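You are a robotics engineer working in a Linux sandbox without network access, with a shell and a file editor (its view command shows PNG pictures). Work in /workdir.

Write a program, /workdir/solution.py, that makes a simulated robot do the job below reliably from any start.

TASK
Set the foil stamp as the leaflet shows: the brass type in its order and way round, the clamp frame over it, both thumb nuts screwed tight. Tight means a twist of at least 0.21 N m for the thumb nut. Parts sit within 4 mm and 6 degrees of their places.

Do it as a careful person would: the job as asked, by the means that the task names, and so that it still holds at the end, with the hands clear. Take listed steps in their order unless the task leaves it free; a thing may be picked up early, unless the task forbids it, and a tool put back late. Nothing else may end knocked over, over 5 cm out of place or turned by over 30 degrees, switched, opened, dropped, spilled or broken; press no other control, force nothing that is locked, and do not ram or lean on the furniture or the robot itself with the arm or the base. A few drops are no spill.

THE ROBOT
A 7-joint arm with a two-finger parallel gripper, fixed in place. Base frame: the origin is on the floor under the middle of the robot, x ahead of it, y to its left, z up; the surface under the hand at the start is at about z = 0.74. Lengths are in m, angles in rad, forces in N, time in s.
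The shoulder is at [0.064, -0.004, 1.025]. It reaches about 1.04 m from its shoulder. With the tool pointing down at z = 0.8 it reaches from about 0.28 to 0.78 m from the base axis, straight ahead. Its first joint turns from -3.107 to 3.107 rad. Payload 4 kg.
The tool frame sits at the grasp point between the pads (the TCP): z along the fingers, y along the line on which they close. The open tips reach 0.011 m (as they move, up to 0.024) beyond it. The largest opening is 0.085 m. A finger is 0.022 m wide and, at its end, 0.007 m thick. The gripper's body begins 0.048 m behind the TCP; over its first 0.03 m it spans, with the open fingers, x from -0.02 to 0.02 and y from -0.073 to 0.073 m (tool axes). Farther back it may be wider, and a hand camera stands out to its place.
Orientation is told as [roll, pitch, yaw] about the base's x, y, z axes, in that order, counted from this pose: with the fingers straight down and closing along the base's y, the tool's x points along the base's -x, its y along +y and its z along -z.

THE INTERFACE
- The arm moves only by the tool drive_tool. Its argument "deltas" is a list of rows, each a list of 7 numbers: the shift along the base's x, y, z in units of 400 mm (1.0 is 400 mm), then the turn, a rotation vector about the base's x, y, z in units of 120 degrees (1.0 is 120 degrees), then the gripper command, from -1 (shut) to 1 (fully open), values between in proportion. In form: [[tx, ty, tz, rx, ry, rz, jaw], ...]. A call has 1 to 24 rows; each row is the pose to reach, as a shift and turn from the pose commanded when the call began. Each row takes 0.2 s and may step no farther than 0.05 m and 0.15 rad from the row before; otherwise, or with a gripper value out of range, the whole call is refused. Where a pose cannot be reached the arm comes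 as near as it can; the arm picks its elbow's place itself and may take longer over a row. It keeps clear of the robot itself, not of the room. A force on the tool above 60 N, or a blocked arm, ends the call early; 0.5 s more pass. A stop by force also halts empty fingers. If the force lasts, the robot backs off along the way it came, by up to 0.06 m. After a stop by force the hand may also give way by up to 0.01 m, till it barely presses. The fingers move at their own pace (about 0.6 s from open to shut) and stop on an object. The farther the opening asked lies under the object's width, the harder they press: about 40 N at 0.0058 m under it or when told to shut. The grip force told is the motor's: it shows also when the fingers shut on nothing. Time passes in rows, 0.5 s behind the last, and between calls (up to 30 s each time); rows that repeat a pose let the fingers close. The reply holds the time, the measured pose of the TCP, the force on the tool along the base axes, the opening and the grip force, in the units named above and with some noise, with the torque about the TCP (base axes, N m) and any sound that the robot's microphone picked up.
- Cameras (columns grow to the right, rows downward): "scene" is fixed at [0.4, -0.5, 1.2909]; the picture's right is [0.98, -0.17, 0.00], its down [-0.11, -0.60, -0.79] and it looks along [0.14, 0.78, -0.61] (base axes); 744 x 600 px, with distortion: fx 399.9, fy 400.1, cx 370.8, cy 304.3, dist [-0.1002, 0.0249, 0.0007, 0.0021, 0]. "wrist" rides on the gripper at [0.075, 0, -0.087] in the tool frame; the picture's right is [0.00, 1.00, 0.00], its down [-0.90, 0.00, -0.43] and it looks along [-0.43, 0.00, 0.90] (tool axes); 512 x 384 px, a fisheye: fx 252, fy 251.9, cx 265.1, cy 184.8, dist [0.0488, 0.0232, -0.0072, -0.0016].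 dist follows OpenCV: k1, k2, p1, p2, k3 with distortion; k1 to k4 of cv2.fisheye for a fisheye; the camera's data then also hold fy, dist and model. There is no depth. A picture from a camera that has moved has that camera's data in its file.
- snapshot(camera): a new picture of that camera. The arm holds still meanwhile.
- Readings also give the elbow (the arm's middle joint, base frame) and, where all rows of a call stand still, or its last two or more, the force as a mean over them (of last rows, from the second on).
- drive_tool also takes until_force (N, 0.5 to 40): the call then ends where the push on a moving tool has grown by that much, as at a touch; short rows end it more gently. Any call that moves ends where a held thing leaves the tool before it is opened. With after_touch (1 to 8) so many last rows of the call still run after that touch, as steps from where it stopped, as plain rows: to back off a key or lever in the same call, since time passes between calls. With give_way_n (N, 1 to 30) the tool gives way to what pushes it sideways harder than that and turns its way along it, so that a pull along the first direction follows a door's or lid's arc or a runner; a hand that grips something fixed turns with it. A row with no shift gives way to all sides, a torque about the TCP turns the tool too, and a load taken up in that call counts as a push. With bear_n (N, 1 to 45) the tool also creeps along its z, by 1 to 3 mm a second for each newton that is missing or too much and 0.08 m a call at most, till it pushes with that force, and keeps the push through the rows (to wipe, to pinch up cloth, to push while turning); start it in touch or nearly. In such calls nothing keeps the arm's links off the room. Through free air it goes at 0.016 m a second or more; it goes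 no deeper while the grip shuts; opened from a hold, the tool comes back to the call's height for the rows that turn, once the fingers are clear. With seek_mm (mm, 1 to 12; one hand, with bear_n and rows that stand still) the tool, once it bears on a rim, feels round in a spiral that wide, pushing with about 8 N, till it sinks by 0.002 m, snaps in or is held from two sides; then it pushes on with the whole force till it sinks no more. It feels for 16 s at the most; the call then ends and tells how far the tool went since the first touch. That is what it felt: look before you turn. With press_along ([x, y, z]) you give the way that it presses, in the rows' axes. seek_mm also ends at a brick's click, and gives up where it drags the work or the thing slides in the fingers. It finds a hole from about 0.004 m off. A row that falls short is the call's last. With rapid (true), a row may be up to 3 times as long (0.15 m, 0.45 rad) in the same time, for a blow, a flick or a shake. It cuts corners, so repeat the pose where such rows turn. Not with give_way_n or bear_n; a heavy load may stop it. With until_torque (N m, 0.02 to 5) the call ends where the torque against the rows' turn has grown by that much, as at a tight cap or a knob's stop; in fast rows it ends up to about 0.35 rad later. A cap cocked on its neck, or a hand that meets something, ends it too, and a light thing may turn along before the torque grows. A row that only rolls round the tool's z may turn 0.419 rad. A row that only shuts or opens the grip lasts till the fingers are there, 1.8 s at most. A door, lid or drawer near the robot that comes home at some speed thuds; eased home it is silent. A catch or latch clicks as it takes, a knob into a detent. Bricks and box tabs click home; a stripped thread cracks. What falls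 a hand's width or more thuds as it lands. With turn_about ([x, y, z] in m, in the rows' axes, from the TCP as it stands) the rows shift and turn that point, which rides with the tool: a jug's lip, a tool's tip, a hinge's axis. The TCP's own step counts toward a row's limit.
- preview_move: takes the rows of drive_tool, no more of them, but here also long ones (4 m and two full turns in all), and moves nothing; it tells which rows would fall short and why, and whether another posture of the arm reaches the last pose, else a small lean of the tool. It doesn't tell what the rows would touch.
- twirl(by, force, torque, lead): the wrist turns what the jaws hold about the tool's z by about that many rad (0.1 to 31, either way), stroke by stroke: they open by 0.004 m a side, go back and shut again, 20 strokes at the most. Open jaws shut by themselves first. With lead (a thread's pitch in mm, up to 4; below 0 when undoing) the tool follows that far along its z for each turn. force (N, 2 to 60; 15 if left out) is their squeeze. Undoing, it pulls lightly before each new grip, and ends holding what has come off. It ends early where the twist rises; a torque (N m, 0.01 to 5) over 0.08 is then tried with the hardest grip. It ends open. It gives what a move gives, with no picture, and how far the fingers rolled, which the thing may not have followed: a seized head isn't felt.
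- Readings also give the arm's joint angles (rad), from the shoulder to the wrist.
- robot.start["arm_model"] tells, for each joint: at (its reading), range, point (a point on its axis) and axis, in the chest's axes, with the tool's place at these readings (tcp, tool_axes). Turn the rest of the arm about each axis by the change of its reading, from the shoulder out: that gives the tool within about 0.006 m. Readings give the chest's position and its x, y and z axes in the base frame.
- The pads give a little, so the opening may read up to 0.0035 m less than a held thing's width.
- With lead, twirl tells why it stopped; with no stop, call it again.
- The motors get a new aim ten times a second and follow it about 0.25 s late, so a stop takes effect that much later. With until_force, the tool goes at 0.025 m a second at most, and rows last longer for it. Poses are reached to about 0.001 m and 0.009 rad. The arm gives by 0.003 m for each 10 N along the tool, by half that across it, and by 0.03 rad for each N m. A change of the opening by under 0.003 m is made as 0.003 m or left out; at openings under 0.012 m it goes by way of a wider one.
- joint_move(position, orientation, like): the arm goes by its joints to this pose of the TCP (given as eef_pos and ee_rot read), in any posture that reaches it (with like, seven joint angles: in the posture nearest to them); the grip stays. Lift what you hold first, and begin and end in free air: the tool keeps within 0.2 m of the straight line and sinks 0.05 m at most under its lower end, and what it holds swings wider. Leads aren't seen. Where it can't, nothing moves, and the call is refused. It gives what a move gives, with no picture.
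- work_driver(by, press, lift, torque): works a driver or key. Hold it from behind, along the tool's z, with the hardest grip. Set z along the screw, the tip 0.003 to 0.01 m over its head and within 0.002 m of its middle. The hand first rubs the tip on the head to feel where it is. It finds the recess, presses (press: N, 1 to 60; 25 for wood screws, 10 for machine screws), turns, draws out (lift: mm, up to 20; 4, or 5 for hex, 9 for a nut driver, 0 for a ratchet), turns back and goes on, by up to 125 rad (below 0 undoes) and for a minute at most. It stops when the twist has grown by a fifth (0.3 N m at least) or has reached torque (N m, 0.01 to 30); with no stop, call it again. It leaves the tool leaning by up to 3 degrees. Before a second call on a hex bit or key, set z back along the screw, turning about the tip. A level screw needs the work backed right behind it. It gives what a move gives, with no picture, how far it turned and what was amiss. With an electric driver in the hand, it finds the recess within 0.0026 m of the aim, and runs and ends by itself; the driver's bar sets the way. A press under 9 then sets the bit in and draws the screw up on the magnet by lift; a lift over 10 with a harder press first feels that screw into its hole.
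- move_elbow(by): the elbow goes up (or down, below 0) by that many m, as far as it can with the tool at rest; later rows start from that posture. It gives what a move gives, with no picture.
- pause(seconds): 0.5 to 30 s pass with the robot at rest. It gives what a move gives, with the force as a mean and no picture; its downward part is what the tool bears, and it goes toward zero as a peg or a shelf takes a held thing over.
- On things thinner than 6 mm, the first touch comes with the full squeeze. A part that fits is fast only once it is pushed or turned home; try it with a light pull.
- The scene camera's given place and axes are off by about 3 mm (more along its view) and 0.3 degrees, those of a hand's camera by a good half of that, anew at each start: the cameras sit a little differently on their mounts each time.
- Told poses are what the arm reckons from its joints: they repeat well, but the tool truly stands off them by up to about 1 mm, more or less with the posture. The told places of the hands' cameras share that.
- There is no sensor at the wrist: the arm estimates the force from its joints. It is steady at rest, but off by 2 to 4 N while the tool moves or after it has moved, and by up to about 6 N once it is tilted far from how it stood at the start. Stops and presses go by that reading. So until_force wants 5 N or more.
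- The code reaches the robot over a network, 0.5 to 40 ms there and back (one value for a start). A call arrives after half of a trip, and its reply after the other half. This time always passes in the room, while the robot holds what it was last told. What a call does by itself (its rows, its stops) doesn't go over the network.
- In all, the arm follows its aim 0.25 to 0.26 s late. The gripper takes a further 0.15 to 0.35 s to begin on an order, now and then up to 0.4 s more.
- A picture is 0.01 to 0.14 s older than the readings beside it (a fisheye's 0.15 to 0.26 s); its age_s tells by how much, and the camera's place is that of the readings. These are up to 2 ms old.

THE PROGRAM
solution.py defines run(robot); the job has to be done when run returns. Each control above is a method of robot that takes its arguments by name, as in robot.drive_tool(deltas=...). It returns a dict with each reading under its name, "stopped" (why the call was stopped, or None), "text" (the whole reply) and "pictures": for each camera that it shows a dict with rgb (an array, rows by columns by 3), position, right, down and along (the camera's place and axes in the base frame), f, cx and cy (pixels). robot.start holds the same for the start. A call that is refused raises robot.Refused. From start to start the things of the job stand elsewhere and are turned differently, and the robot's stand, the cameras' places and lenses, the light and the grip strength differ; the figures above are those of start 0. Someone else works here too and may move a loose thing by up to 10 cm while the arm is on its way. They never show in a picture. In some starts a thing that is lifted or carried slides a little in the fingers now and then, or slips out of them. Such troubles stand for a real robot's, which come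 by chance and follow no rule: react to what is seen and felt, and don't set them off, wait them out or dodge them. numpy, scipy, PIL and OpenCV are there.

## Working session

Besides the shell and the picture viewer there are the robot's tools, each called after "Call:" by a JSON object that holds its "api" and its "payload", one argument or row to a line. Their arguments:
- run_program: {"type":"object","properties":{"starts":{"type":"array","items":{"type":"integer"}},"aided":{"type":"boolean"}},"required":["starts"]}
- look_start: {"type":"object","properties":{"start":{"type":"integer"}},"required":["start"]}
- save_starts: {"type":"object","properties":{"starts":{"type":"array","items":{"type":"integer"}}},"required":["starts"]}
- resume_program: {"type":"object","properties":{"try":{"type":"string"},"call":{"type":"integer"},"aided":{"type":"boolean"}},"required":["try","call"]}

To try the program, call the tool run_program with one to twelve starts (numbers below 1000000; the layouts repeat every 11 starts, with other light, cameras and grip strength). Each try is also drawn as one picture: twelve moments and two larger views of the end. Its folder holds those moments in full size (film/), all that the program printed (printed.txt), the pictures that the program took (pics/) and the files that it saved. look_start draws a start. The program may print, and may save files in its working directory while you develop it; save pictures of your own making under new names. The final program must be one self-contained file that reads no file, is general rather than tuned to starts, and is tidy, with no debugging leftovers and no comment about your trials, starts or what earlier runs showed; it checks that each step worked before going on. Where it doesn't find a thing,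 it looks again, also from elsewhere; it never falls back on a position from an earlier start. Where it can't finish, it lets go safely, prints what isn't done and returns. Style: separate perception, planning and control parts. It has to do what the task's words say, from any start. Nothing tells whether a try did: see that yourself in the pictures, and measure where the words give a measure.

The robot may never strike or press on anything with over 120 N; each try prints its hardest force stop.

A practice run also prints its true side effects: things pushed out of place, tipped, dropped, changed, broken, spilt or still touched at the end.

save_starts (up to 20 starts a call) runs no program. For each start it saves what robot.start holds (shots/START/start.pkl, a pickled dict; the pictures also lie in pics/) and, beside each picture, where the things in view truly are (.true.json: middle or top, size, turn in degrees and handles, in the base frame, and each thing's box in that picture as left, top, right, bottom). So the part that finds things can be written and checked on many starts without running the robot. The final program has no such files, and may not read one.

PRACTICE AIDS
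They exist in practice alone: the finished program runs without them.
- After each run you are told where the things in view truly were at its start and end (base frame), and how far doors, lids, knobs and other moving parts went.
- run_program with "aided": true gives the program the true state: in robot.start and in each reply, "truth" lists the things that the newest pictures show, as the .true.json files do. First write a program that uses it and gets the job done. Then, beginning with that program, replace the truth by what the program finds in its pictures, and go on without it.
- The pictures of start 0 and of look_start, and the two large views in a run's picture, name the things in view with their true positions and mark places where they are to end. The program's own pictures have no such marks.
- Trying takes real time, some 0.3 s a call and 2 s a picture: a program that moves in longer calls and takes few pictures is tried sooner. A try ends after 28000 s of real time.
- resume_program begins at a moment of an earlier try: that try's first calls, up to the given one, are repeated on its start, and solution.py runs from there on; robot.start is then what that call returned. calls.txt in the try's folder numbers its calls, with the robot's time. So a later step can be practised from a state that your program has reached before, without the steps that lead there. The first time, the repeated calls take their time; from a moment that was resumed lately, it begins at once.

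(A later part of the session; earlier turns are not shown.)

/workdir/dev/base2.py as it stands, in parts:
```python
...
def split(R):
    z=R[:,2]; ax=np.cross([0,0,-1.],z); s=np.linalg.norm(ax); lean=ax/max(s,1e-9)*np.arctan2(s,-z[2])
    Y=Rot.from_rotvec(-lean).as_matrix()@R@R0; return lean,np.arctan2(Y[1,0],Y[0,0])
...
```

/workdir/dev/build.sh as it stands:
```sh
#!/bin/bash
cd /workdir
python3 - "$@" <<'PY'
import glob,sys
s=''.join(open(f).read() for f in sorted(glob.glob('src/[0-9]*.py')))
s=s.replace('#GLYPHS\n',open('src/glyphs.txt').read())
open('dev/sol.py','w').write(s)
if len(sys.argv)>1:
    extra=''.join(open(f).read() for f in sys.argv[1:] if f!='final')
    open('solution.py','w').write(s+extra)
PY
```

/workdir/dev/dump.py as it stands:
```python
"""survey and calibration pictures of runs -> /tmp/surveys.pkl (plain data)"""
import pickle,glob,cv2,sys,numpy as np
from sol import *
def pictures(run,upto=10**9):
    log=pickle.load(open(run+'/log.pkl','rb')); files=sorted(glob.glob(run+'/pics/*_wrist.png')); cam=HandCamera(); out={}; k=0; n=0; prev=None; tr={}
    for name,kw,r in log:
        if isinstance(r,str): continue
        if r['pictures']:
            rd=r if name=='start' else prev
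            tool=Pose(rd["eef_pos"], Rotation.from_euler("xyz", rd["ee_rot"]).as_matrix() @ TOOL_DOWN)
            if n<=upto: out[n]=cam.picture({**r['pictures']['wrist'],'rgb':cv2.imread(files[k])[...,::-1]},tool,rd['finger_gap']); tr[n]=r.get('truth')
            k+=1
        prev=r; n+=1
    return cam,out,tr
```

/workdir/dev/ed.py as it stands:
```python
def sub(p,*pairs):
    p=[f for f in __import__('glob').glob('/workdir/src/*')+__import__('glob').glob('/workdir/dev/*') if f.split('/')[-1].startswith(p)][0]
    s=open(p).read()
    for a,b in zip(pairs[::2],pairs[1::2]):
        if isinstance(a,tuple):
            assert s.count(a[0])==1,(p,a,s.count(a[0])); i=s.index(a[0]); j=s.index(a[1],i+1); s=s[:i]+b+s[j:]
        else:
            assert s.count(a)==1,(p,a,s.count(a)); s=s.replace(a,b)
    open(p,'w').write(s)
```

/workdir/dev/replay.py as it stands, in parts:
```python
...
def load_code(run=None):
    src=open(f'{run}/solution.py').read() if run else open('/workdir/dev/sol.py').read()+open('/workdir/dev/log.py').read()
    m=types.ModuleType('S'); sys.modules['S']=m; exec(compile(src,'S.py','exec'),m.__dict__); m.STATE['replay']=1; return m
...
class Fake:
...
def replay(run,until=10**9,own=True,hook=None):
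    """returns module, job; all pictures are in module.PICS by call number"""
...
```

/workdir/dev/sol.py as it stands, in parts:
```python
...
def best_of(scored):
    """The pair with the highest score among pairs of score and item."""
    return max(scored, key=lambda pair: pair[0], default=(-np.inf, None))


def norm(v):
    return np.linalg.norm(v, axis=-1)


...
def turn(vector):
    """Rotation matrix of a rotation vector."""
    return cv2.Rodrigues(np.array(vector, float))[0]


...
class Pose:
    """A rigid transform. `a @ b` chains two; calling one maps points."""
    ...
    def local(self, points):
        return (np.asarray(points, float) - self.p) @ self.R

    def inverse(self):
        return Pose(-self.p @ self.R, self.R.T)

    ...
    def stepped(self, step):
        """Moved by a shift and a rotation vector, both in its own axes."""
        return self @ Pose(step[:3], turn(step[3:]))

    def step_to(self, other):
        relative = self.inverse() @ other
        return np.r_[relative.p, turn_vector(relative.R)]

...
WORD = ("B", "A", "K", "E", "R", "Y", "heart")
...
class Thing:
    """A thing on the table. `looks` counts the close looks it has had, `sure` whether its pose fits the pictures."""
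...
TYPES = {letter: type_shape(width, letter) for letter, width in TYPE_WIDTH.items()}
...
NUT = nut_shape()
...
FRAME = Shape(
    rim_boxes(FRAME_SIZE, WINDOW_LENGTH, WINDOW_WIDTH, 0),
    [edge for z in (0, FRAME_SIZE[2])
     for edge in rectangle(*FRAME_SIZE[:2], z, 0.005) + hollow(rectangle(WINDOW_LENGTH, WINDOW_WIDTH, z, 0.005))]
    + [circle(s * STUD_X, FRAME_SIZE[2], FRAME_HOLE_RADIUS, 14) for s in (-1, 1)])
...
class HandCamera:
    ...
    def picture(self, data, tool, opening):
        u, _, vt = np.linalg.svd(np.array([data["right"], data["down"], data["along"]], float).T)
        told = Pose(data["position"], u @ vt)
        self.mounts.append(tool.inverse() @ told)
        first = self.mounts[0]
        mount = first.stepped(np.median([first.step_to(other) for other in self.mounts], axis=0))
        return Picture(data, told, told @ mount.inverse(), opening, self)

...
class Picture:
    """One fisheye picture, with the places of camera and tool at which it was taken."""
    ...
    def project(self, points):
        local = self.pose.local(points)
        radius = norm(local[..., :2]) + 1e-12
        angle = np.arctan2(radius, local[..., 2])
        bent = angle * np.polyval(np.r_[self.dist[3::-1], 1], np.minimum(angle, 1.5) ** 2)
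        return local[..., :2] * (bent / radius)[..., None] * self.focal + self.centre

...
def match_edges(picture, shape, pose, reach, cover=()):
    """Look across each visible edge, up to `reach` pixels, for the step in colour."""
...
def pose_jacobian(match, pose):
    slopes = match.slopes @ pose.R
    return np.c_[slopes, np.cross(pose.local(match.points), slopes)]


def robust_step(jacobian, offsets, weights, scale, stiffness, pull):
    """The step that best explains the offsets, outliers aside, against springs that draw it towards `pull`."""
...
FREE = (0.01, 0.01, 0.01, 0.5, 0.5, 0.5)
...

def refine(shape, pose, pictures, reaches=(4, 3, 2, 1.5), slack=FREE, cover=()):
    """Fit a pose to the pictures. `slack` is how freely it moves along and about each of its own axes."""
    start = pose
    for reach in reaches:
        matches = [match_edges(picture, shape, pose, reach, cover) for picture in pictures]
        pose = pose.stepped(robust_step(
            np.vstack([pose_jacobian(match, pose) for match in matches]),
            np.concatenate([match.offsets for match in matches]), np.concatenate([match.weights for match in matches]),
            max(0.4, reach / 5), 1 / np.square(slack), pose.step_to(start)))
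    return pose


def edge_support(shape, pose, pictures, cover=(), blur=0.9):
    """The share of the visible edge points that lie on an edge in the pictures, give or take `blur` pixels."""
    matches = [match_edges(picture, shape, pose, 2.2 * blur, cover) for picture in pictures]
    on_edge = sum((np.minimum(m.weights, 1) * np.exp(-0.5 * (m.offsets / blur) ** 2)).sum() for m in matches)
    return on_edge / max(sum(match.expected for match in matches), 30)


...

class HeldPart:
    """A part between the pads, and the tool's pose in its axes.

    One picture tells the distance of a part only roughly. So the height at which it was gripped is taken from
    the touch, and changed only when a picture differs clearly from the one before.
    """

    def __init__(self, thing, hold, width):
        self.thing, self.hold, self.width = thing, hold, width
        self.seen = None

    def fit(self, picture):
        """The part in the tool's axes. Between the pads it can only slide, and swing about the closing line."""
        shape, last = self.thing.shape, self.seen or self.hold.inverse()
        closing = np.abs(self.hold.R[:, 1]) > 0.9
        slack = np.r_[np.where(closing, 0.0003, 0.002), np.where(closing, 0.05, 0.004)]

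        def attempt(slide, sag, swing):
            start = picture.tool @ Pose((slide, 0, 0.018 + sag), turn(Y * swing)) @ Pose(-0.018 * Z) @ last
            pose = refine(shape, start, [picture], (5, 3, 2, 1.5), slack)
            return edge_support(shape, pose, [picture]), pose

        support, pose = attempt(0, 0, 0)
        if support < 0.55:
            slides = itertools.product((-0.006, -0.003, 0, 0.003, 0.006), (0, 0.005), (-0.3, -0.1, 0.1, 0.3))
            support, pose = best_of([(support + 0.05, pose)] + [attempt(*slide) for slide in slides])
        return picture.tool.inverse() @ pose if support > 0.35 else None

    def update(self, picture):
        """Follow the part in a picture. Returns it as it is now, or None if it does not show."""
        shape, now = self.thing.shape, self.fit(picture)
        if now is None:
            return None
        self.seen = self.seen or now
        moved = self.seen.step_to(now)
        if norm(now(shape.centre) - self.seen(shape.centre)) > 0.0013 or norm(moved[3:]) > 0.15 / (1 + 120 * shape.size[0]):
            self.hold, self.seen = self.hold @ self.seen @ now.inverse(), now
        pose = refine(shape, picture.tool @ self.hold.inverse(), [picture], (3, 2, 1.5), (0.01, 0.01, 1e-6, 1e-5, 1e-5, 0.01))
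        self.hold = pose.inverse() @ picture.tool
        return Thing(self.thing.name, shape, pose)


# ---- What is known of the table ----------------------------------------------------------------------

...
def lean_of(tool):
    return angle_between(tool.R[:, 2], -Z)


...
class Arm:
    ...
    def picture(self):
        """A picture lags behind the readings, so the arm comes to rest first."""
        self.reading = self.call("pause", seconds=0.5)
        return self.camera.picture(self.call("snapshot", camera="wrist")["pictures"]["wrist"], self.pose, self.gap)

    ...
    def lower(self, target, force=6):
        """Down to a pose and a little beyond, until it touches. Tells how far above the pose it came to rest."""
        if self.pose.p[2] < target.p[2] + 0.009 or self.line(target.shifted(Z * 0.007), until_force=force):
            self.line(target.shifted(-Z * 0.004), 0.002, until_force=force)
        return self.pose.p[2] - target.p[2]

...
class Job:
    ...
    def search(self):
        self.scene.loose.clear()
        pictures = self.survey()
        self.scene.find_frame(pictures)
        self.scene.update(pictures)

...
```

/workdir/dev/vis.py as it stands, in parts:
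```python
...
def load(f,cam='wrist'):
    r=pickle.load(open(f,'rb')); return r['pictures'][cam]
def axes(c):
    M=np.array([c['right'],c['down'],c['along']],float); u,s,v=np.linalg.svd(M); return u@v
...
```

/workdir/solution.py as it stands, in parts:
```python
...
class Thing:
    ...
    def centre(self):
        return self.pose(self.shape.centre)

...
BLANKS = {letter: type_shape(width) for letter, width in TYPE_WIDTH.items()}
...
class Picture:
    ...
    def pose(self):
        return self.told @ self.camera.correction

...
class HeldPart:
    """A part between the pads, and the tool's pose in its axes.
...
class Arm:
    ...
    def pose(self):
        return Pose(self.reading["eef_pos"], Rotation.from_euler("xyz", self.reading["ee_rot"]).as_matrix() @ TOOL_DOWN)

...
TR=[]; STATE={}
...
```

```bash
cd /workdir && cat > dev/hx.py <<'EOF'
"""extract hold episodes -> /tmp/holds/RUN.pkl"""
from replay import *
import io,contextlib
os.makedirs('/tmp/holds',exist_ok=True)
for run in sys.argv[1:]:
    out=f'/tmp/holds/{os.path.basename(run)}.pkl'
    if os.path.exists(out): continue
    E=[]
    def hook(m):
        f=m.HeldPart.update
        def update(h,p):
            if not hasattr(h,'ep'):
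                letter=next((k for k,v in m.BLANKS.items() if v is h.thing.shape),None)
                h.ep=dict(run=run,name=h.thing.name,blank=letter,hold=(h.hold.p,h.hold.R),width=h.width,pics=[]); E.append(h.ep)
            h.ep['pics'].append(dict(n=m.STATE['rec'].n,rgb=p.rgb.astype(np.uint8),f=p.focal[0],fy=p.focal[1],cx=p.centre[0],cy=p.centre[1],dist=p.dist,told=(p.pose.p,p.pose.R),tool=(p.tool.p,p.tool.R),opening=p.opening,truth=m.STATE['rec'].truth))
            return f(h,p)
        m.HeldPart.update=update
        if 'chaos' in open(run+'/solution.py').read():
            Fake.start_=None
    with contextlib.redirect_stdout(io.StringIO()):
        m,j=replay(run,until=680,hook=hook)
    pickle.dump(E,open(out,'wb')); print(run,len(E),m.TR[-1][:60],flush=True)
EOF
R=$(ls -d runs/01[5-9]_* runs/020_*); A=$(echo "$R" | awk 'NR%2==0'); B=$(echo "$R" | awk 'NR%2==1'); (OMP_NUM_THREADS=1 ./py dev/hx.py $A > /tmp/hx1.txt 2>&1 &) ; OMP_NUM_THREADS=1 timeout 560 ./py dev/hx.py $B > /tmp/hx2.txt 2>&1; cat /tmp/hx1.txt /tmp/hx2.txt | cut -c1-80 | tail -50
```

```text
runs/015_start3 1 [85 t=125] diverged at 86: joint_move vs pause
runs/015_start5 2 [355 t=565] cpu 39
runs/015_start9 14 [553 t=1235] cpu 24
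runs/015_start0 14 [609 t=1285] cpu 23
runs/015_start4 12 [518 t=748] cpu 23
runs/015_start8 9 [452 t=631] cpu 23bash:  5874 Killed                     OMP_NUM_THREADS=1 timeout 560 ./py dev/hx.py $B > /tmp/hx2.txt 2>&1
```

```bash
cd /workdir && free -m | head -2; pkill -f dev/hx.py; sleep 1; ls -d runs/01[6-9]_* runs/020_* | OMP_NUM_THREADS=1 timeout 575 xargs -P2 -n1 ./py dev/hx.py 2>&1 | cut -c1-70 | tail -45
```

```text
               total        used        free      shared  buff/cache   available
Mem:            3984        2109        1920          13         157        1875
runs/016_start1 11 [510 t=1104] cpu 18
runs/016_start10 12 [482 t=1064] cpu 20
runs/016_start5 13 [515 t=1163] cpu 22
runs/016_start6 14 [567 t=1274] cpu 24
runs/016_start3 6 [680 t=1064] end
runs/016_start8 11 [483 t=1051] cpu 19
runs/017_start22 15 [569 t=1192] cpu 27
runs/017_start23 11 [465 t=1064] cpu 23
runs/017_start25 17 [612 t=1244] cpu 36
runs/017_start26 12 [517 t=1092] cpu 26
runs/017_start28 12 [512 t=1123] cpu 24
runs/017_start31 14 [568 t=1184] cpu 30
runs/018_start100 11 [462 t=1041] cpu 23
runs/018_start101 14 [541 t=1135] cpu 27
runs/018_start102 14 [539 t=1154] cpu 27
runs/018_start103 11 [476 t=1050] cpu 25
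runs/018_start104 13 [513 t=1086] cpu 27
runs/018_start106 11 [470 t=1052] cpu 24
runs/018_start107 11 [492 t=1066] cpu 24
runs/018_start105 11 [596 t=892] cpu 66
runs/018_start109 13 [504 t=1084] cpu 25
runs/018_start108 14 [567 t=1188] cpu 30
runs/018_start110 12 [509 t=1096] cpu 26
runs/018_start113 17 [633 t=1338] cpu 32
runs/019_start120 13 [531 t=1126] cpu 27
runs/019_start121 13 [538 t=1158] cpu 26
runs/019_start122 14 [553 t=1142] cpu 27
runs/019_start123 13 [552 t=1128] cpu 24
runs/019_start125 13 [501 t=1095] cpu 26
runs/019_start124 16 [615 t=1262] cpu 34
runs/019_start126 14 [550 t=1155] cpu 29
runs/019_start127 13 [530 t=1144] cpu 25
runs/019_start128 15 [584 t=1189] cpu 33
runs/019_start129 15 [628 t=1266] cpu 34
runs/020_start134 1 [85 t=144] diverged at 86: joint_move vs drive_too
```

```bash
cd /workdir && ps aux --sort=-rss | head -5 | cut -c1-150; rm -f /tmp/holds/020_start134.pkl /tmp/holds/015_start3.pkl; ls /tmp/holds | wc -l; ls -d runs/020_start1{33,42,38,39,41,44,45} | OMP_NUM_THREADS=1 timeout 400 xargs -P2 -n1 ./py dev/hx.py 2>&1 | cut -c1-70; du -sh /tmp/holds; python3 - <<'EOF'
import pickle
E=pickle.load(open('/tmp/holds/018_start100.pkl','rb')); print(E[0]['pics'][1]['truth'][0])
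EOF
```

```text
USER       PID %CPU %MEM    VSZ   RSS TTY      STAT START   TIME COMMAND
root         1  0.5  0.3  65652 13572 ?        S<Ll 14:25   2:47 /process_api --firecracker-init --addr 0.0.0.0:2024 --max-ws-buffer-size 32768 --bloc
agent     5999  0.0  0.1   7112  4212 ?        R    22:20   0:00 ps aux --sort=-rss
agent      445  0.0  0.0   6052  3536 ?        Ss   14:25   0:00 bash /dev/fd/3
39
runs/020_start138 1 [90 t=145] diverged at 91: drive_tool vs pause
runs/020_start139 1 [88 t=132] diverged at 89: drive_tool vs pause
runs/020_start141 1 [85 t=140] diverged at 86: joint_move vs pause
runs/020_start133 15 [680 t=1162] end
runs/020_start142 2 [89 t=153] diverged at 90: joint_move vs pause
runs/020_start144 1 [83 t=137] diverged at 84: joint_move vs pause
runs/020_start145 1 [85 t=143] diverged at 86: joint_move vs drive_too
755M	/tmp/holds
{'name': 'brass heart type', 'centre': [0.752, 0.139, 0.76], 'size': [0.027, 0.033, 0.024], 'yaw': -81.0, 'tilt': 0, 'foot_top_z': [0.748, 0.772]}
```

```bash
cd /workdir && ls runs/020_start142/pics | head -3; sed -i "s/sorted(glob.glob(run+'\/pics\/\*_wrist.png'))/sorted(glob.glob(run+'\/pics\/*_wrist.png'),key=lambda f:int(os.path.basename(f).split('_')[0]))/" dev/replay.py dev/dump.py && sed -i 's/^import pickle,glob,cv2,sys/import os,pickle,glob,cv2,sys/' dev/dump.py && rm /tmp/holds/020_start1{42,38,39,41,44,45}.pkl; sed -i 's/until=680/until=int(os.environ.get("U",680))/' dev/hx.py; ls -d runs/020_start1{42,38,39,41,44,45,34} | U=470 OMP_NUM_THREADS=1 timeout 400 xargs -P2 -n1 ./py dev/hx.py 2>&1 | cut -c1-70
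cat > dev/hb.py <<'EOF'
"""benchmark of the in-hand tracker"""
import pickle,glob,sys,os,numpy as np
import sol
from sol import *
np.set_printoptions(suppress=True,precision=1,linewidth=200)
class Cam: correction=Pose()
def mk(q): return Picture(dict(f=q['f'],fy=q['fy'],cx=q['cx'],cy=q['cy'],dist=q['dist'],rgb=q['rgb']),Pose(*q['told']),Pose(*q['tool']),q['opening'],Cam)
def shape_of(e): return BLANKS[e['blank']] if e['blank'] else TYPES.get(e['name']) or {'nut':NUT,'frame':FRAME}[e['name']]
def true_of(e,q):
    key={'frame':'frame','nut':'nut','brass':'brass'}.get(e['name'],f"brass {e['name'].lower()} ")
    t=[x for x in q['truth'] or [] if key in x['name']]
    return min(t,key=lambda x:norm(np.array(q['tool'][0])-x['centre'])) if t else None
def episodes(pat='*'):
    for f in sorted(glob.glob(f'/tmp/holds/{pat}.pkl')):
        yield from pickle.load(open(f,'rb'))
EOF
cat > dev/hb1.py <<'EOF'
from hb import *
for e in episodes():
    P=[(Pose(*q['tool']),true_of(e,q)) for q in e['pics']]
    if any(t is None for _,t in P): continue
    c=[tool.local(t['centre'])*1e3 for tool,t in P]
    d=[x-c[0] for x in c[1:]]
    if e['name']!='brass' and any(norm(x)>2.2 for x in d) or (e['name']!='brass' and P[0][1]['tilt']==0 and any(t['tilt']>2 for _,t in P)):
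        print(os.path.basename(e['run'])[:3],e['run'][14:],e['name'],*[f"{x}t{t['tilt']}" for x,(_,t) in zip(d[:3],P[1:])])
EOF
./py dev/hb1.py
```

```text
000_scene.json
000_scene.png
000_wrist.json
runs/020_start138 10 [470 t=721] end
runs/020_start134 9 [470 t=742] end
runs/020_start141 12 [470 t=651] end
runs/020_start139 10 [470 t=695] end
runs/020_start142 10 [470 t=637] end
runs/020_start145 10 [470 t=692] end
runs/020_start144 9 [470 t=757] end
015 0 B [ 0.2 -0.1  0.5]t0 [ 0.2  0.3 -0. ]t0 [0.8 0.5 2.6]t1
015 0 B [-0.5 -0.8 -0. ]t0 [-1.1 -0.4  0.3]t0 [-0.2 -0.5  4. ]t1
015 0 A [0.2 0.6 0.4]t0 [0.1 0.5 0.5]t3
015 0 E [ 0.2 -0.4  3.3]t1 [-0.9 -0.1  3.4]t3
015 4 B [-1.9  0.7  0.5]t0 [-2.4  0.  -0.1]t0
015 4 K [-2.8 -0.5  3.3]t1 [-2.5 -1.1  3.1]t0
015 4 E [-2.8  1.3  2.8]t1 [-2.3  0.8  2.3]t8
015 4 R [-0.6 -0.8 -0.2]t0 [ 1. -2.  0.]t2
015 4 R [-2.   0.1 -0.1]t1 [-2.3  0.3 -0.2]t0
015 4 Y [-3.   1.4  0.6]t1 [-2.7  0.9 -0.3]t0
015 4 heart [-2.1 -0.8 -0.3]t0 [-1.7 -0.7  0.4]t0
015 4 frame [-0.8 -0.2  0.8]t1 [0.1 0.  0.2]t1 [-0.4  0.2  2.1]t3
015 8 K [ 0.6  1.8 -0.1]t0 [0.5 2.2 0.1]t0
016 3 K [ 0.4 -1.6  2.8]t2 [ 0.2 -2.   2.5]t2
016 3 R [-1.1  2.   1.1]t0 [-1.   1.6  1. ]t1
016 6 Y [-0.4  0.8  3.4]t0 [0.4 1.6 3. ]t0
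017 22 Y [ 0.7 -0.6  0.9]t0 [ 0.1  0.2 -0.3]t3
017 22 nut [-0.3 -0.8  2.5]t0
017 23 B [2.3 0.5 0.3]t0 [1.5 0.8 0.7]t0
017 23 Y [ 1.6  0.  -0.3]t0 [ 2.2  0.1 -0.4]t0
017 28 K [ 2.1 -0.7  1. ]t1
017 28 Y [-2.3 -0.3  0. ]t0 [-1.7  0.3  0.2]t0
017 31 B [ 1.2 -1.8 -0.4]t1 [ 1.5 -0.9  0.4]t1
017 31 A [-0.8  1.   3.2]t1
018 103 B [-0.4  0.   2.2]t0 [-0.4 -0.6  3. ]t0
018 103 K [1.  0.1 0.1]t0 [ 0.3 -0.6  3.3]t0
018 103 Y [0.1 0.2 4.3]t0 [0.3 0.5 3.7]t0
018 104 K [ 0.3 -0.5  3.1]t1 [ 0.5 -0.8  2.5]t0
018 105 B [-1.7  1.4  0.3]t0 [-1.   1.2  0.4]t0
018 105 R [1.5 1.  0.6]t0 [0.6 0.6 2.3]t1
018 105 heart [ 1.8 -1.7  0.4]t0 [ 1.7 -1.1  0.1]t0
018 108 A [-0.3 -0.3  2.2]t1
018 108 heart [0.3 0.1 4.4]t1 [ 0.3 -0.2  4.3]t0
018 109 B [-0.6 -2.4  1.1]t1
018 109 A [-1.6  1.2  0.5]t1 [-1.8  1.2 -0.2]t0
018 109 K [-1.7  1.1 -1.1]t1
018 109 E [-0.5 -0.7  2.5]t1 [-0.2 -0.3  2.9]t1
018 113 B [ 0.7 -0.4  2.4]t2 [ 1.  -0.9  5.9]t3
018 113 Y [-1.7  0.6  3.9]t1
018 113 heart [1.2 0.6 4.3]t1 [ 0.9 -0.4  4.3]t0
019 120 B [ 2.  -1.2  0.2]t0 [ 1.8 -1.1  0.8]t0
019 120 nut [-1.5  1.  -0.5]t2 [-1.5  1.9  0.6]t2 [-0.9  1.8  0.5]t2
019 121 E [0.8 1.  2.7]t2 [0.7 0.9 2.7]t2
019 122 E [1.1 0.4 3.5]t1 [2.1 0.  2.8]t0
019 122 Y [-1.6  1.2  2.3]t2
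019 123 B [ 0.5 -0.9  1.4]t1 [ 0.9 -0.3  2.2]t1
019 123 E [0.3 0.1 2.4]t1 [1.  0.2 2.9]t1
019 123 nut [0.9 0.6 2.2]t0 [0.1 0.6 2.5]t1 [0.5 1.2 2.8]t1
019 124 B [-0.3  0.9  1.8]t1 [0.3 0.5 2.2]t0
019 124 R [-0.2  0.8  2.4]t1 [-0.4  0.6  3.2]t0
019 124 Y [0.1 1.  3.3]t1 [0.4 0.4 2.2]t1
019 126 Y [ 0.1 -1.   0.2]t0 [ 0.1 -0.5  0.5]t3
020 141 K [ 0.1 -0.3  3.5]t2 [ 0.9 -0.4  3.5]t0
020 141 E [-0.1 -0.9  3.3]t2 [ 0.5 -0.4  3.5]t6
020 141 Y [ 1.  -0.7  2.3]t1
020 142 B [ 1.1 -2.   1. ]t0
020 142 B [-2.7  1.1  0.7]t1 [-1.7  0.7  0.2]t1
020 142 E [ 0.6 -0.2  0.5]t1 [ 0.1 -0.6  4.1]t2
020 142 heart [ 1.1 -1.2  0.6]t0 [ 1.5 -0.5 -0.2]t2 [ 1.3 -0.7  0.3]t4
020 144 K [ 0.7 -0.6  3.1]t1 [ 0.  -0.5  2.7]t0
020 145 E [-1.  -0.2  2. ]t1 [-0.9  0.4  1.8]t0
020 145 Y [0.7 0.2 3.4]t1 [ 0.4 -0.4  2.4]t2
```

```bash
cd /workdir && cat > dev/hb2.py <<'EOF'
from hb import *
rows=[]
part=int(sys.argv[1]) if len(sys.argv)>1 else None
for i,e in enumerate(episodes()):
    if part is not None and i%2!=part: continue
    sh=shape_of(e); h=HeldPart(Thing(e['name'],sh,Pose()),Pose(*e['hold']),e['width'])
    for k,q in enumerate(e['pics']):
        p=mk(q); t=true_of(e,q); r=h.update(p)
        if t is None: continue
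        if r is None: rows.append((e['run'][5:],e['name'],q['n'],k,np.nan,np.nan,np.nan,0,0,0)); continue
        c=r.pose(sh.centre+(Z*.00135 if e['name'] in WORD or e['name']=='brass' else 0)); d=(c-t['centre'])*1e3
        tt=t['tilt']; et=np.degrees(r.pose.tilt)
        if e['name']=='nut' and tt>90: tt=180-tt
        rows.append((e['run'][5:],e['name'],q['n'],k,d[2],et-tt,edge_support(sh,r.pose,[p]),tt,(p.tool.R.T@d)[0],np.degrees(lean_of(p.tool))))
pickle.dump(rows,open(f'/tmp/hb{part}.pkl','wb'))
EOF
cat > dev/hb3.py <<'EOF'
import pickle,numpy as np,sys
rows=pickle.load(open('/tmp/hb0.pkl','rb'))+pickle.load(open('/tmp/hb1.pkl','rb'))
for name,sel in (('type',lambda r:r[1] not in('nut','frame','brass')),('nut',lambda r:r[1]=='nut'),('frame',lambda r:r[1]=='frame'),('brass',lambda r:r[1]=='brass')):
    for first in (1,0):
        a=np.array([r[4:9] for r in rows if sel(r) and (r[3]==0)==first],float); bad=np.isnan(a[:,0]); a=a[~bad]
        print(f"{name:6}{'first' if first else 'later'} n={len(a)} lost={bad.sum()} z {a[:,0].mean():.2f}±{a[:,0].std():.2f} |dz-mean|>1.5: {(abs(a[:,0]-a[:,0].mean())>1.5).sum()} max {abs(a[:,0]).max():.1f}; tilt err>2.5: {(abs(a[:,1])>2.5).sum()}; x±{a[:,4].std():.2f}; sup {a[:,2].mean():.2f} min {a[:,2].min():.2f}")
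if len(sys.argv)>1:
    for r in sorted(rows):
        if not abs(r[4]-.2)<1.8 or abs(r[5])>2.5: print(r[:4],np.round(r[4:],2))
EOF
export OMP_NUM_THREADS=1; (./py dev/hb2.py 0 & ./py dev/hb2.py 1; wait) && ./py dev/hb3.py
cat > dev/e8.py <<'EOF'
from ed import sub
sub('30_', ('def refine(shape, pose','def edge_support'), '''def refine(shape, pose, pictures, reaches=(4, 3, 2, 1.5), slack=FREE, cover=(), axes=Pose()):
    """Fit a pose to the pictures. `slack` is how freely it moves along and about `axes`, which ride with it."""
    start = riding = pose @ axes
    for reach in reaches:
        matches = [match_edges(picture, shape, riding @ axes.inverse(), reach, cover) for picture in pictures]
        riding = riding.stepped(robust_step(
            np.vstack([pose_jacobian(match, riding) for match in matches]),
            np.concatenate([match.offsets for match in matches]),
            np.concatenate([match.weights for match in matches]),
            max(0.4, reach / 5), 1 / np.square(slack), riding.step_to(start)))
    return riding @ axes.inverse()


''')
sub('40_', ('class HeldPart:','# ---- What is known of the table'), '''class HeldPart:
    """A part between the pads, and the tool's pose in its axes.

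    One picture hardly tells how far away a part is. So the first one only tells where across the pads it was
    gripped, and later ones how far it has slid down them, unless any other movement explains a picture far better.
    """

    def __init__(self, thing, hold, width):
        self.thing, self.hold, self.width = thing, hold, width
        self.seen = False

    def fit(self, picture, slack, across=0.0, down=0.0, swing=0.0):
        """Support and pose of a fit. Its slack and the movement that it starts from are in the pads' axes."""
        shape, pads = self.thing.shape, self.hold @ Pose(Z * 0.018)
        start = picture.tool @ Pose((across, 0, 0.018 + down), turn(Y * swing)) @ pads.inverse()
        pose = refine(shape, start, [picture], (5, 3, 2, 1.5), slack, axes=pads)
        return edge_support(shape, pose, [picture]), pose

    def update(self, picture):
        """Follow the part in a picture. Returns it as it is now, or None if it does not show."""
        swing = 0.05 if self.thing.shape is FRAME else 1e-5
        if self.seen:
            support, pose = best_of(self.fit(picture, (1e-6, 0.003, 0.005, 1e-5, swing, 0.01), down=down)
                                    for down in (0, 0.003, 0.006))
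        else:
            support, pose = self.fit(picture, (0.003, 0.003, 1e-6, 1e-5, 1e-5, 0.01))
        if support < 0.6:
            starts = itertools.product((-0.006, -0.003, 0, 0.003, 0.006), (0, 0.005), (-0.3, -0.1, 0.1, 0.3))
            fits = [self.fit(picture, (0.002, 0.0003, 0.002, 0.004, 0.05, 0.004), *start) for start in starts]
            support, pose = max(fits + [(support, pose)], key=lambda fit: fit[0] + 0.15 * (fit[1] is pose))
        if support < 0.35:
            return None
        self.hold, self.seen = pose.inverse() @ picture.tool, True
        return Thing(self.thing.name, self.thing.shape, pose)


''')
EOF
./py dev/e8.py && dev/build.sh && (./py dev/hb2.py 0 & ./py dev/hb2.py 1; wait) && ./py dev/hb3.py v
```

```text
type  first n=417 lost=0 z 0.27±0.18 |dz-mean|>1.5: 0 max 1.1; tilt err>2.5: 0; x±0.52; sup 0.88 min 0.70
type  later n=733 lost=0 z 0.52±0.64 |dz-mean|>1.5: 16 max 5.0; tilt err>2.5: 20; x±0.75; sup 0.89 min 0.52
nut   first n=89 lost=0 z 0.08±0.32 |dz-mean|>1.5: 0 max 1.0; tilt err>2.5: 0; x±0.46; sup 0.76 min 0.59
nut   later n=105 lost=0 z -0.37±0.68 |dz-mean|>1.5: 5 max 2.4; tilt err>2.5: 0; x±0.72; sup 0.74 min 0.57
frame first n=54 lost=0 z -0.19±0.57 |dz-mean|>1.5: 0 max 1.6; tilt err>2.5: 0; x±7.21; sup 0.68 min 0.45
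frame later n=86 lost=0 z -0.06±0.52 |dz-mean|>1.5: 1 max 1.6; tilt err>2.5: 0; x±9.91; sup 0.70 min 0.53
brass first n=15 lost=0 z 0.28±0.36 |dz-mean|>1.5: 0 max 1.2; tilt err>2.5: 0; x±0.61; sup 0.87 min 0.74
brass later n=13 lost=0 z 0.71±0.83 |dz-mean|>1.5: 1 max 2.6; tilt err>2.5: 0; x±0.77; sup 0.84 min 0.72
type  first n=417 lost=0 z 0.26±0.18 |dz-mean|>1.5: 0 max 1.2; tilt err>2.5: 0; x±0.52; sup 0.88 min 0.70
type  later n=733 lost=0 z 0.48±0.41 |dz-mean|>1.5: 3 max 4.2; tilt err>2.5: 2; x±0.65; sup 0.89 min 0.58
nut   first n=89 lost=0 z 0.09±0.33 |dz-mean|>1.5: 0 max 1.0; tilt err>2.5: 0; x±0.47; sup 0.76 min 0.59
nut   later n=105 lost=0 z -0.17±0.38 |dz-mean|>1.5: 0 max 1.2; tilt err>2.5: 0; x±0.51; sup 0.73 min 0.58
frame first n=54 lost=0 z -0.19±0.57 |dz-mean|>1.5: 0 max 1.6; tilt err>2.5: 0; x±7.21; sup 0.68 min 0.45
frame later n=86 lost=0 z -0.72±0.68 |dz-mean|>1.5: 3 max 2.4; tilt err>2.5: 0; x±9.85; sup 0.71 min 0.54
brass first n=15 lost=0 z 0.30±0.38 |dz-mean|>1.5: 0 max 0.9; tilt err>2.5: 0; x±0.57; sup 0.87 min 0.76
brass later n=13 lost=0 z 0.25±1.08 |dz-mean|>1.5: 2 max 2.1; tilt err>2.5: 1; x±0.80; sup 0.82 min 0.66
('015_start0', 'E', 279, 1) [ 2.12 -0.66  0.79  1.   -0.    0.34]
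('015_start0', 'frame', 490, 2) [-2.17  0.85  0.67  0.    0.02  0.21]
('015_start4', 'frame', 432, 2) [-2.23  0.88  0.7   0.   -1.09  0.1 ]
('015_start4', 'frame', 488, 0) [-1.63  1.04  0.45  0.   53.35  1.04]
('015_start9', 'brass', 212, 1) [-1.81 -0.91  0.66  1.    0.99 44.92]
('016_start5', 'frame', 421, 2) [-1.76 -0.4   0.7   1.    0.2   0.17]
('017_start25', 'brass', 181, 1) [-2.1  -3.84  0.66 21.   -0.2  54.84]
('017_start25', 'frame', 477, 2) [-1.81  0.61  0.72  0.    0.06  0.18]
('017_start26', 'frame', 394, 2) [-2.06  0.27  0.74  0.   -0.68  0.11]
('018_start108', 'frame', 443, 2) [-1.62 -0.6   0.64  1.   -0.33  0.85]
('019_start121', 'frame', 389, 2) [-2.17 -0.89  0.7   1.   -0.24  0.66]
('019_start124', 'frame', 387, 2) [-2.37 -0.42  0.73  1.    0.13  0.12]
('019_start128', 'frame', 476, 2) [-1.64  0.38  0.7   0.   -0.32  0.09]
('020_start142', 'heart', 417, 11) [ 4.05 -4.44  0.71  8.    2.46  6.42]
('020_start142', 'heart', 426, 12) [ 4.16 -4.67  0.62  8.    4.94  6.19]
```

```bash
cd /workdir && cat > dev/g2.py <<'EOF'
from dump import *
def crop(p,c,h=64,z=2.5):
    u=p.project(np.array(c)).astype(int); im=cv2.copyMakeBorder(p.rgb,200,200,200,200,0)[u[1]+200-h:u[1]+200+h,u[0]+200-h:u[0]+200+h]
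    return cv2.resize(im,None,fx=z,fy=z,interpolation=cv2.INTER_CUBIC)
def near(ps,n,k=3): return [ps[i] for i in sorted(i for i in ps if i<=n)[-k:]]
_,ps,tr=pictures('runs/020_start134',370); a=np.hstack([cv2.resize(p.rgb,(427,320)) for p in near(ps,365)])[:,:1280]
_,ps,tr=pictures('runs/020_start145',370); b=[crop(p,(.645,.165,.775)) for p in near(ps,367)]; print([t for t in tr[367] if 'heart' in t['name']])
_,ps,tr=pictures('runs/020_start142',760); b+=[crop(ps[754],(.591,-.018,.755),40,4)]
c=[crop(p,(.591,-.018,.755),32,5) for p in near(ps,751,2)]+[crop(p,(.497,-.171,.747),32,5) for p in near(ps,697,2)]
cv2.imwrite('/tmp/a.png',np.clip(np.vstack([a,np.hstack(b),np.hstack(c)]),0,255).astype(np.uint8)[...,::-1])
EOF
./py dev/g2.py
```

```text
[{'name': 'brass heart type', 'centre': [0.645, 0.172, 0.775], 'size': [0.027, 0.033, 0.024], 'yaw': -125.0, 'tilt': 73, 'foot_top_z': [0.756, 0.794]}]
```

View /tmp/a.png

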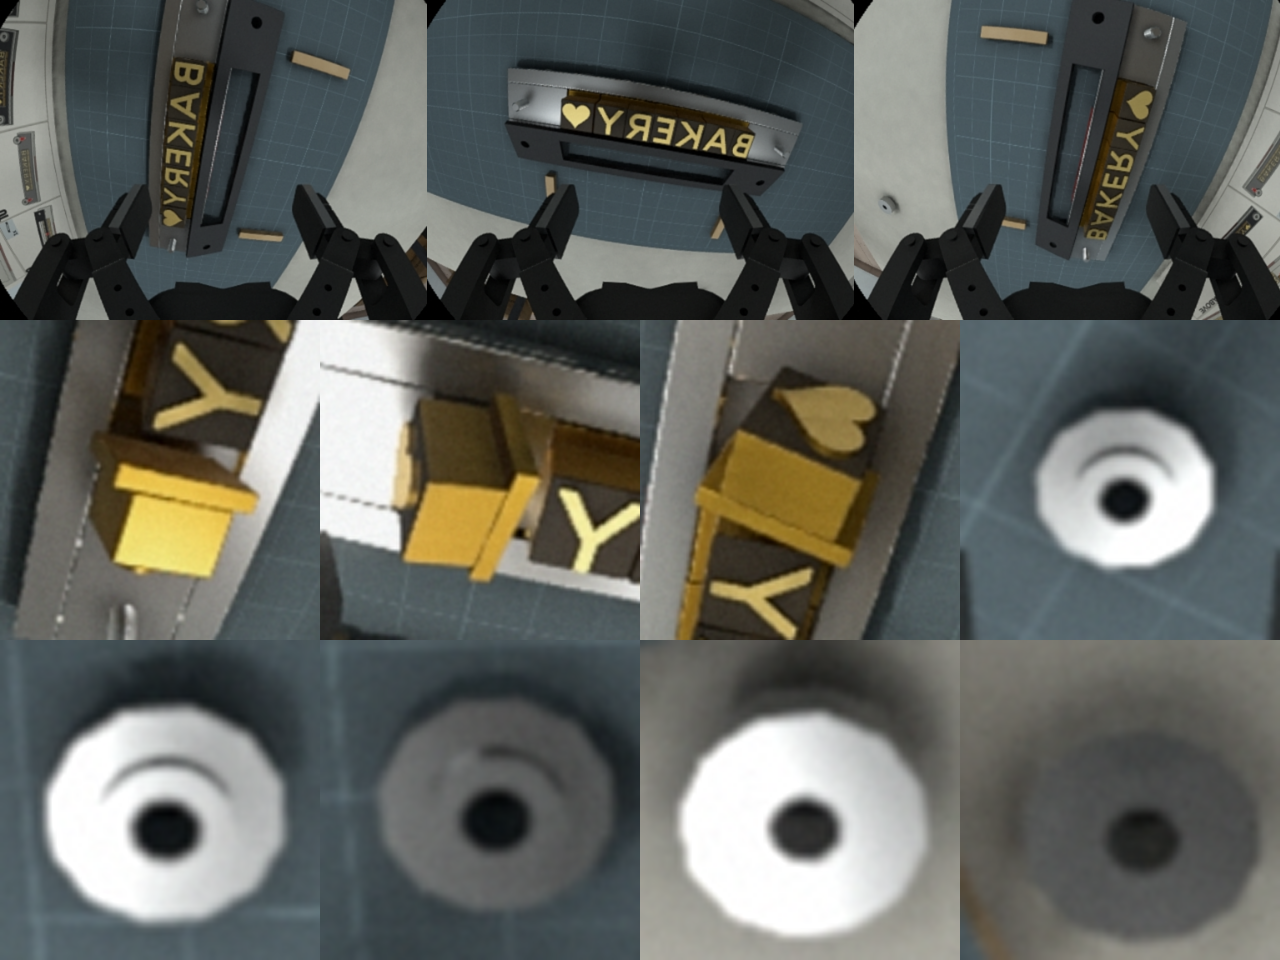

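```bash
cd /workdir && cat > dev/sl.py <<'EOF'
import sys,glob,pickle,numpy as np,os,re
for d in sorted(glob.glob('runs/%s_*'%sys.argv[1])):
    log=[l for l in pickle.load(open(d+'/log.pkl','rb')) if not isinstance(l[2],str)]
    T=open(d+'/trace.txt').read().split('\n'); name=None; hold=None
    for l in T:
        m=re.search(r'find_holder holder \[\s*(\S+)\s+(\S+)',l)
        if m: hold=np.array([float(m[1]),float(m[2])])/1e3
        m=re.search(r'look_in_hand (\w+) d',l)
        if m: name=m[1]
        m=re.match(r'\[(\d+) .*STOP.*row (\d+): the held',l)
        if m:
            i=int(m[1]); p=np.array(log[i][2]['eef_pos']); key={'frame':'frame','nut':'nut','brass':'brass'}.get(name,f'brass {name.lower()} ')
            t=[x for _,_,r in log[i+1:i+14] for x in r.get('truth') or [] if key in x['name'] and r['pictures']]
            t=min(t,key=lambda x:np.linalg.norm(p[:2]-x['centre'][:2])) if t else None
            print(os.path.basename(d)[9:],name,'row',m[2],'z',round(p[2],2),'rel',np.round((np.array(t['centre'][:2])-hold)*1e3).astype(int) if t else None,'tilt',t and t['tilt'],end=' | ')
EOF
./py dev/sl.py '0[12][05-9]'
```

```text
Traceback (most recent call last):
  File "/workdir/dev/sl.py", line 3, in <module>
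    log=[l for l in pickle.load(open(d+'/log.pkl','rb')) if not isinstance(l[2],str)]
                                ~~~~^^^^^^^^^^^^^^^^^^^
FileNotFoundError: [Errno 2] No such file or directory: 'runs/010_start7/log.pkl'
```

```bash
cd /workdir && ./py dev/sl.py '01[5-9]'; ./py dev/sl.py 020
```

```text
3 A row 9 z 0.83 rel [  69 -106] tilt 0 | 6 Y row 10 z 0.83 rel [ 35 306] tilt 0 | 22 R row 7 z 0.83 rel [ -50 -228] tilt 0 | 22 nut row 8 z 0.83 rel [ -74 -296] tilt 0 | 22 nut row 2 z 0.78 rel [-306 -208] tilt 0 | 25 A row 8 z 0.83 rel [  74 -128] tilt 180 | 25 brass row 16 z 0.83 rel [ -25 -199] tilt 106 | 25 brass row 4 z 0.83 rel [ -26 -203] tilt 106 | 25 Y row 2 z 0.82 rel [-119  216] tilt 0 | 101 K row 9 z 0.83 rel [ -30 -190] tilt 0 | 101 nut row 5 z 0.83 rel [-193 -146] tilt 0 | 101 nut row 7 z 0.83 rel [-159  -99] tilt 0 | 102 K row 10 z 0.83 rel [  24 -194] tilt 0 | 102 R row 13 z 0.83 rel [  20 -204] tilt 0 | 105 B row 10 z 0.83 rel [-46 235] tilt 0 | 105 frame row 6 z 0.81 rel [-65   0] tilt 12 | 109 R row 2 z 0.82 rel [ -57 -228] tilt 0 | 113 K row 15 z 0.83 rel [ 54 -94] tilt 90 | 113 Y row 5 z 0.83 rel [113 235] tilt 0 | 113 nut row 4 z 0.83 rel [-132 -317] tilt 0 | 122 E row 5 z 0.83 rel [-85 310] tilt 0 | 122 Y row 10 z 0.83 rel [-89 169] tilt 0 | 123 E row 2 z 0.82 rel [-91 247] tilt 0 | 123 nut row 1 z 0.79 rel [-222 -238] tilt 0 | 124 Y row 3 z 0.83 rel [ 77 278] tilt 0 | 133 Y row 8 z 0.83 rel [ 23 277] tilt 0 | 133 Y row 8 z 0.83 rel [ 16 199] tilt 0 | 142 K row 12 z 0.83 rel [  20 -268] tilt 0 | 145 E row 10 z 0.83 rel [-48 131] tilt 0 | 
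```

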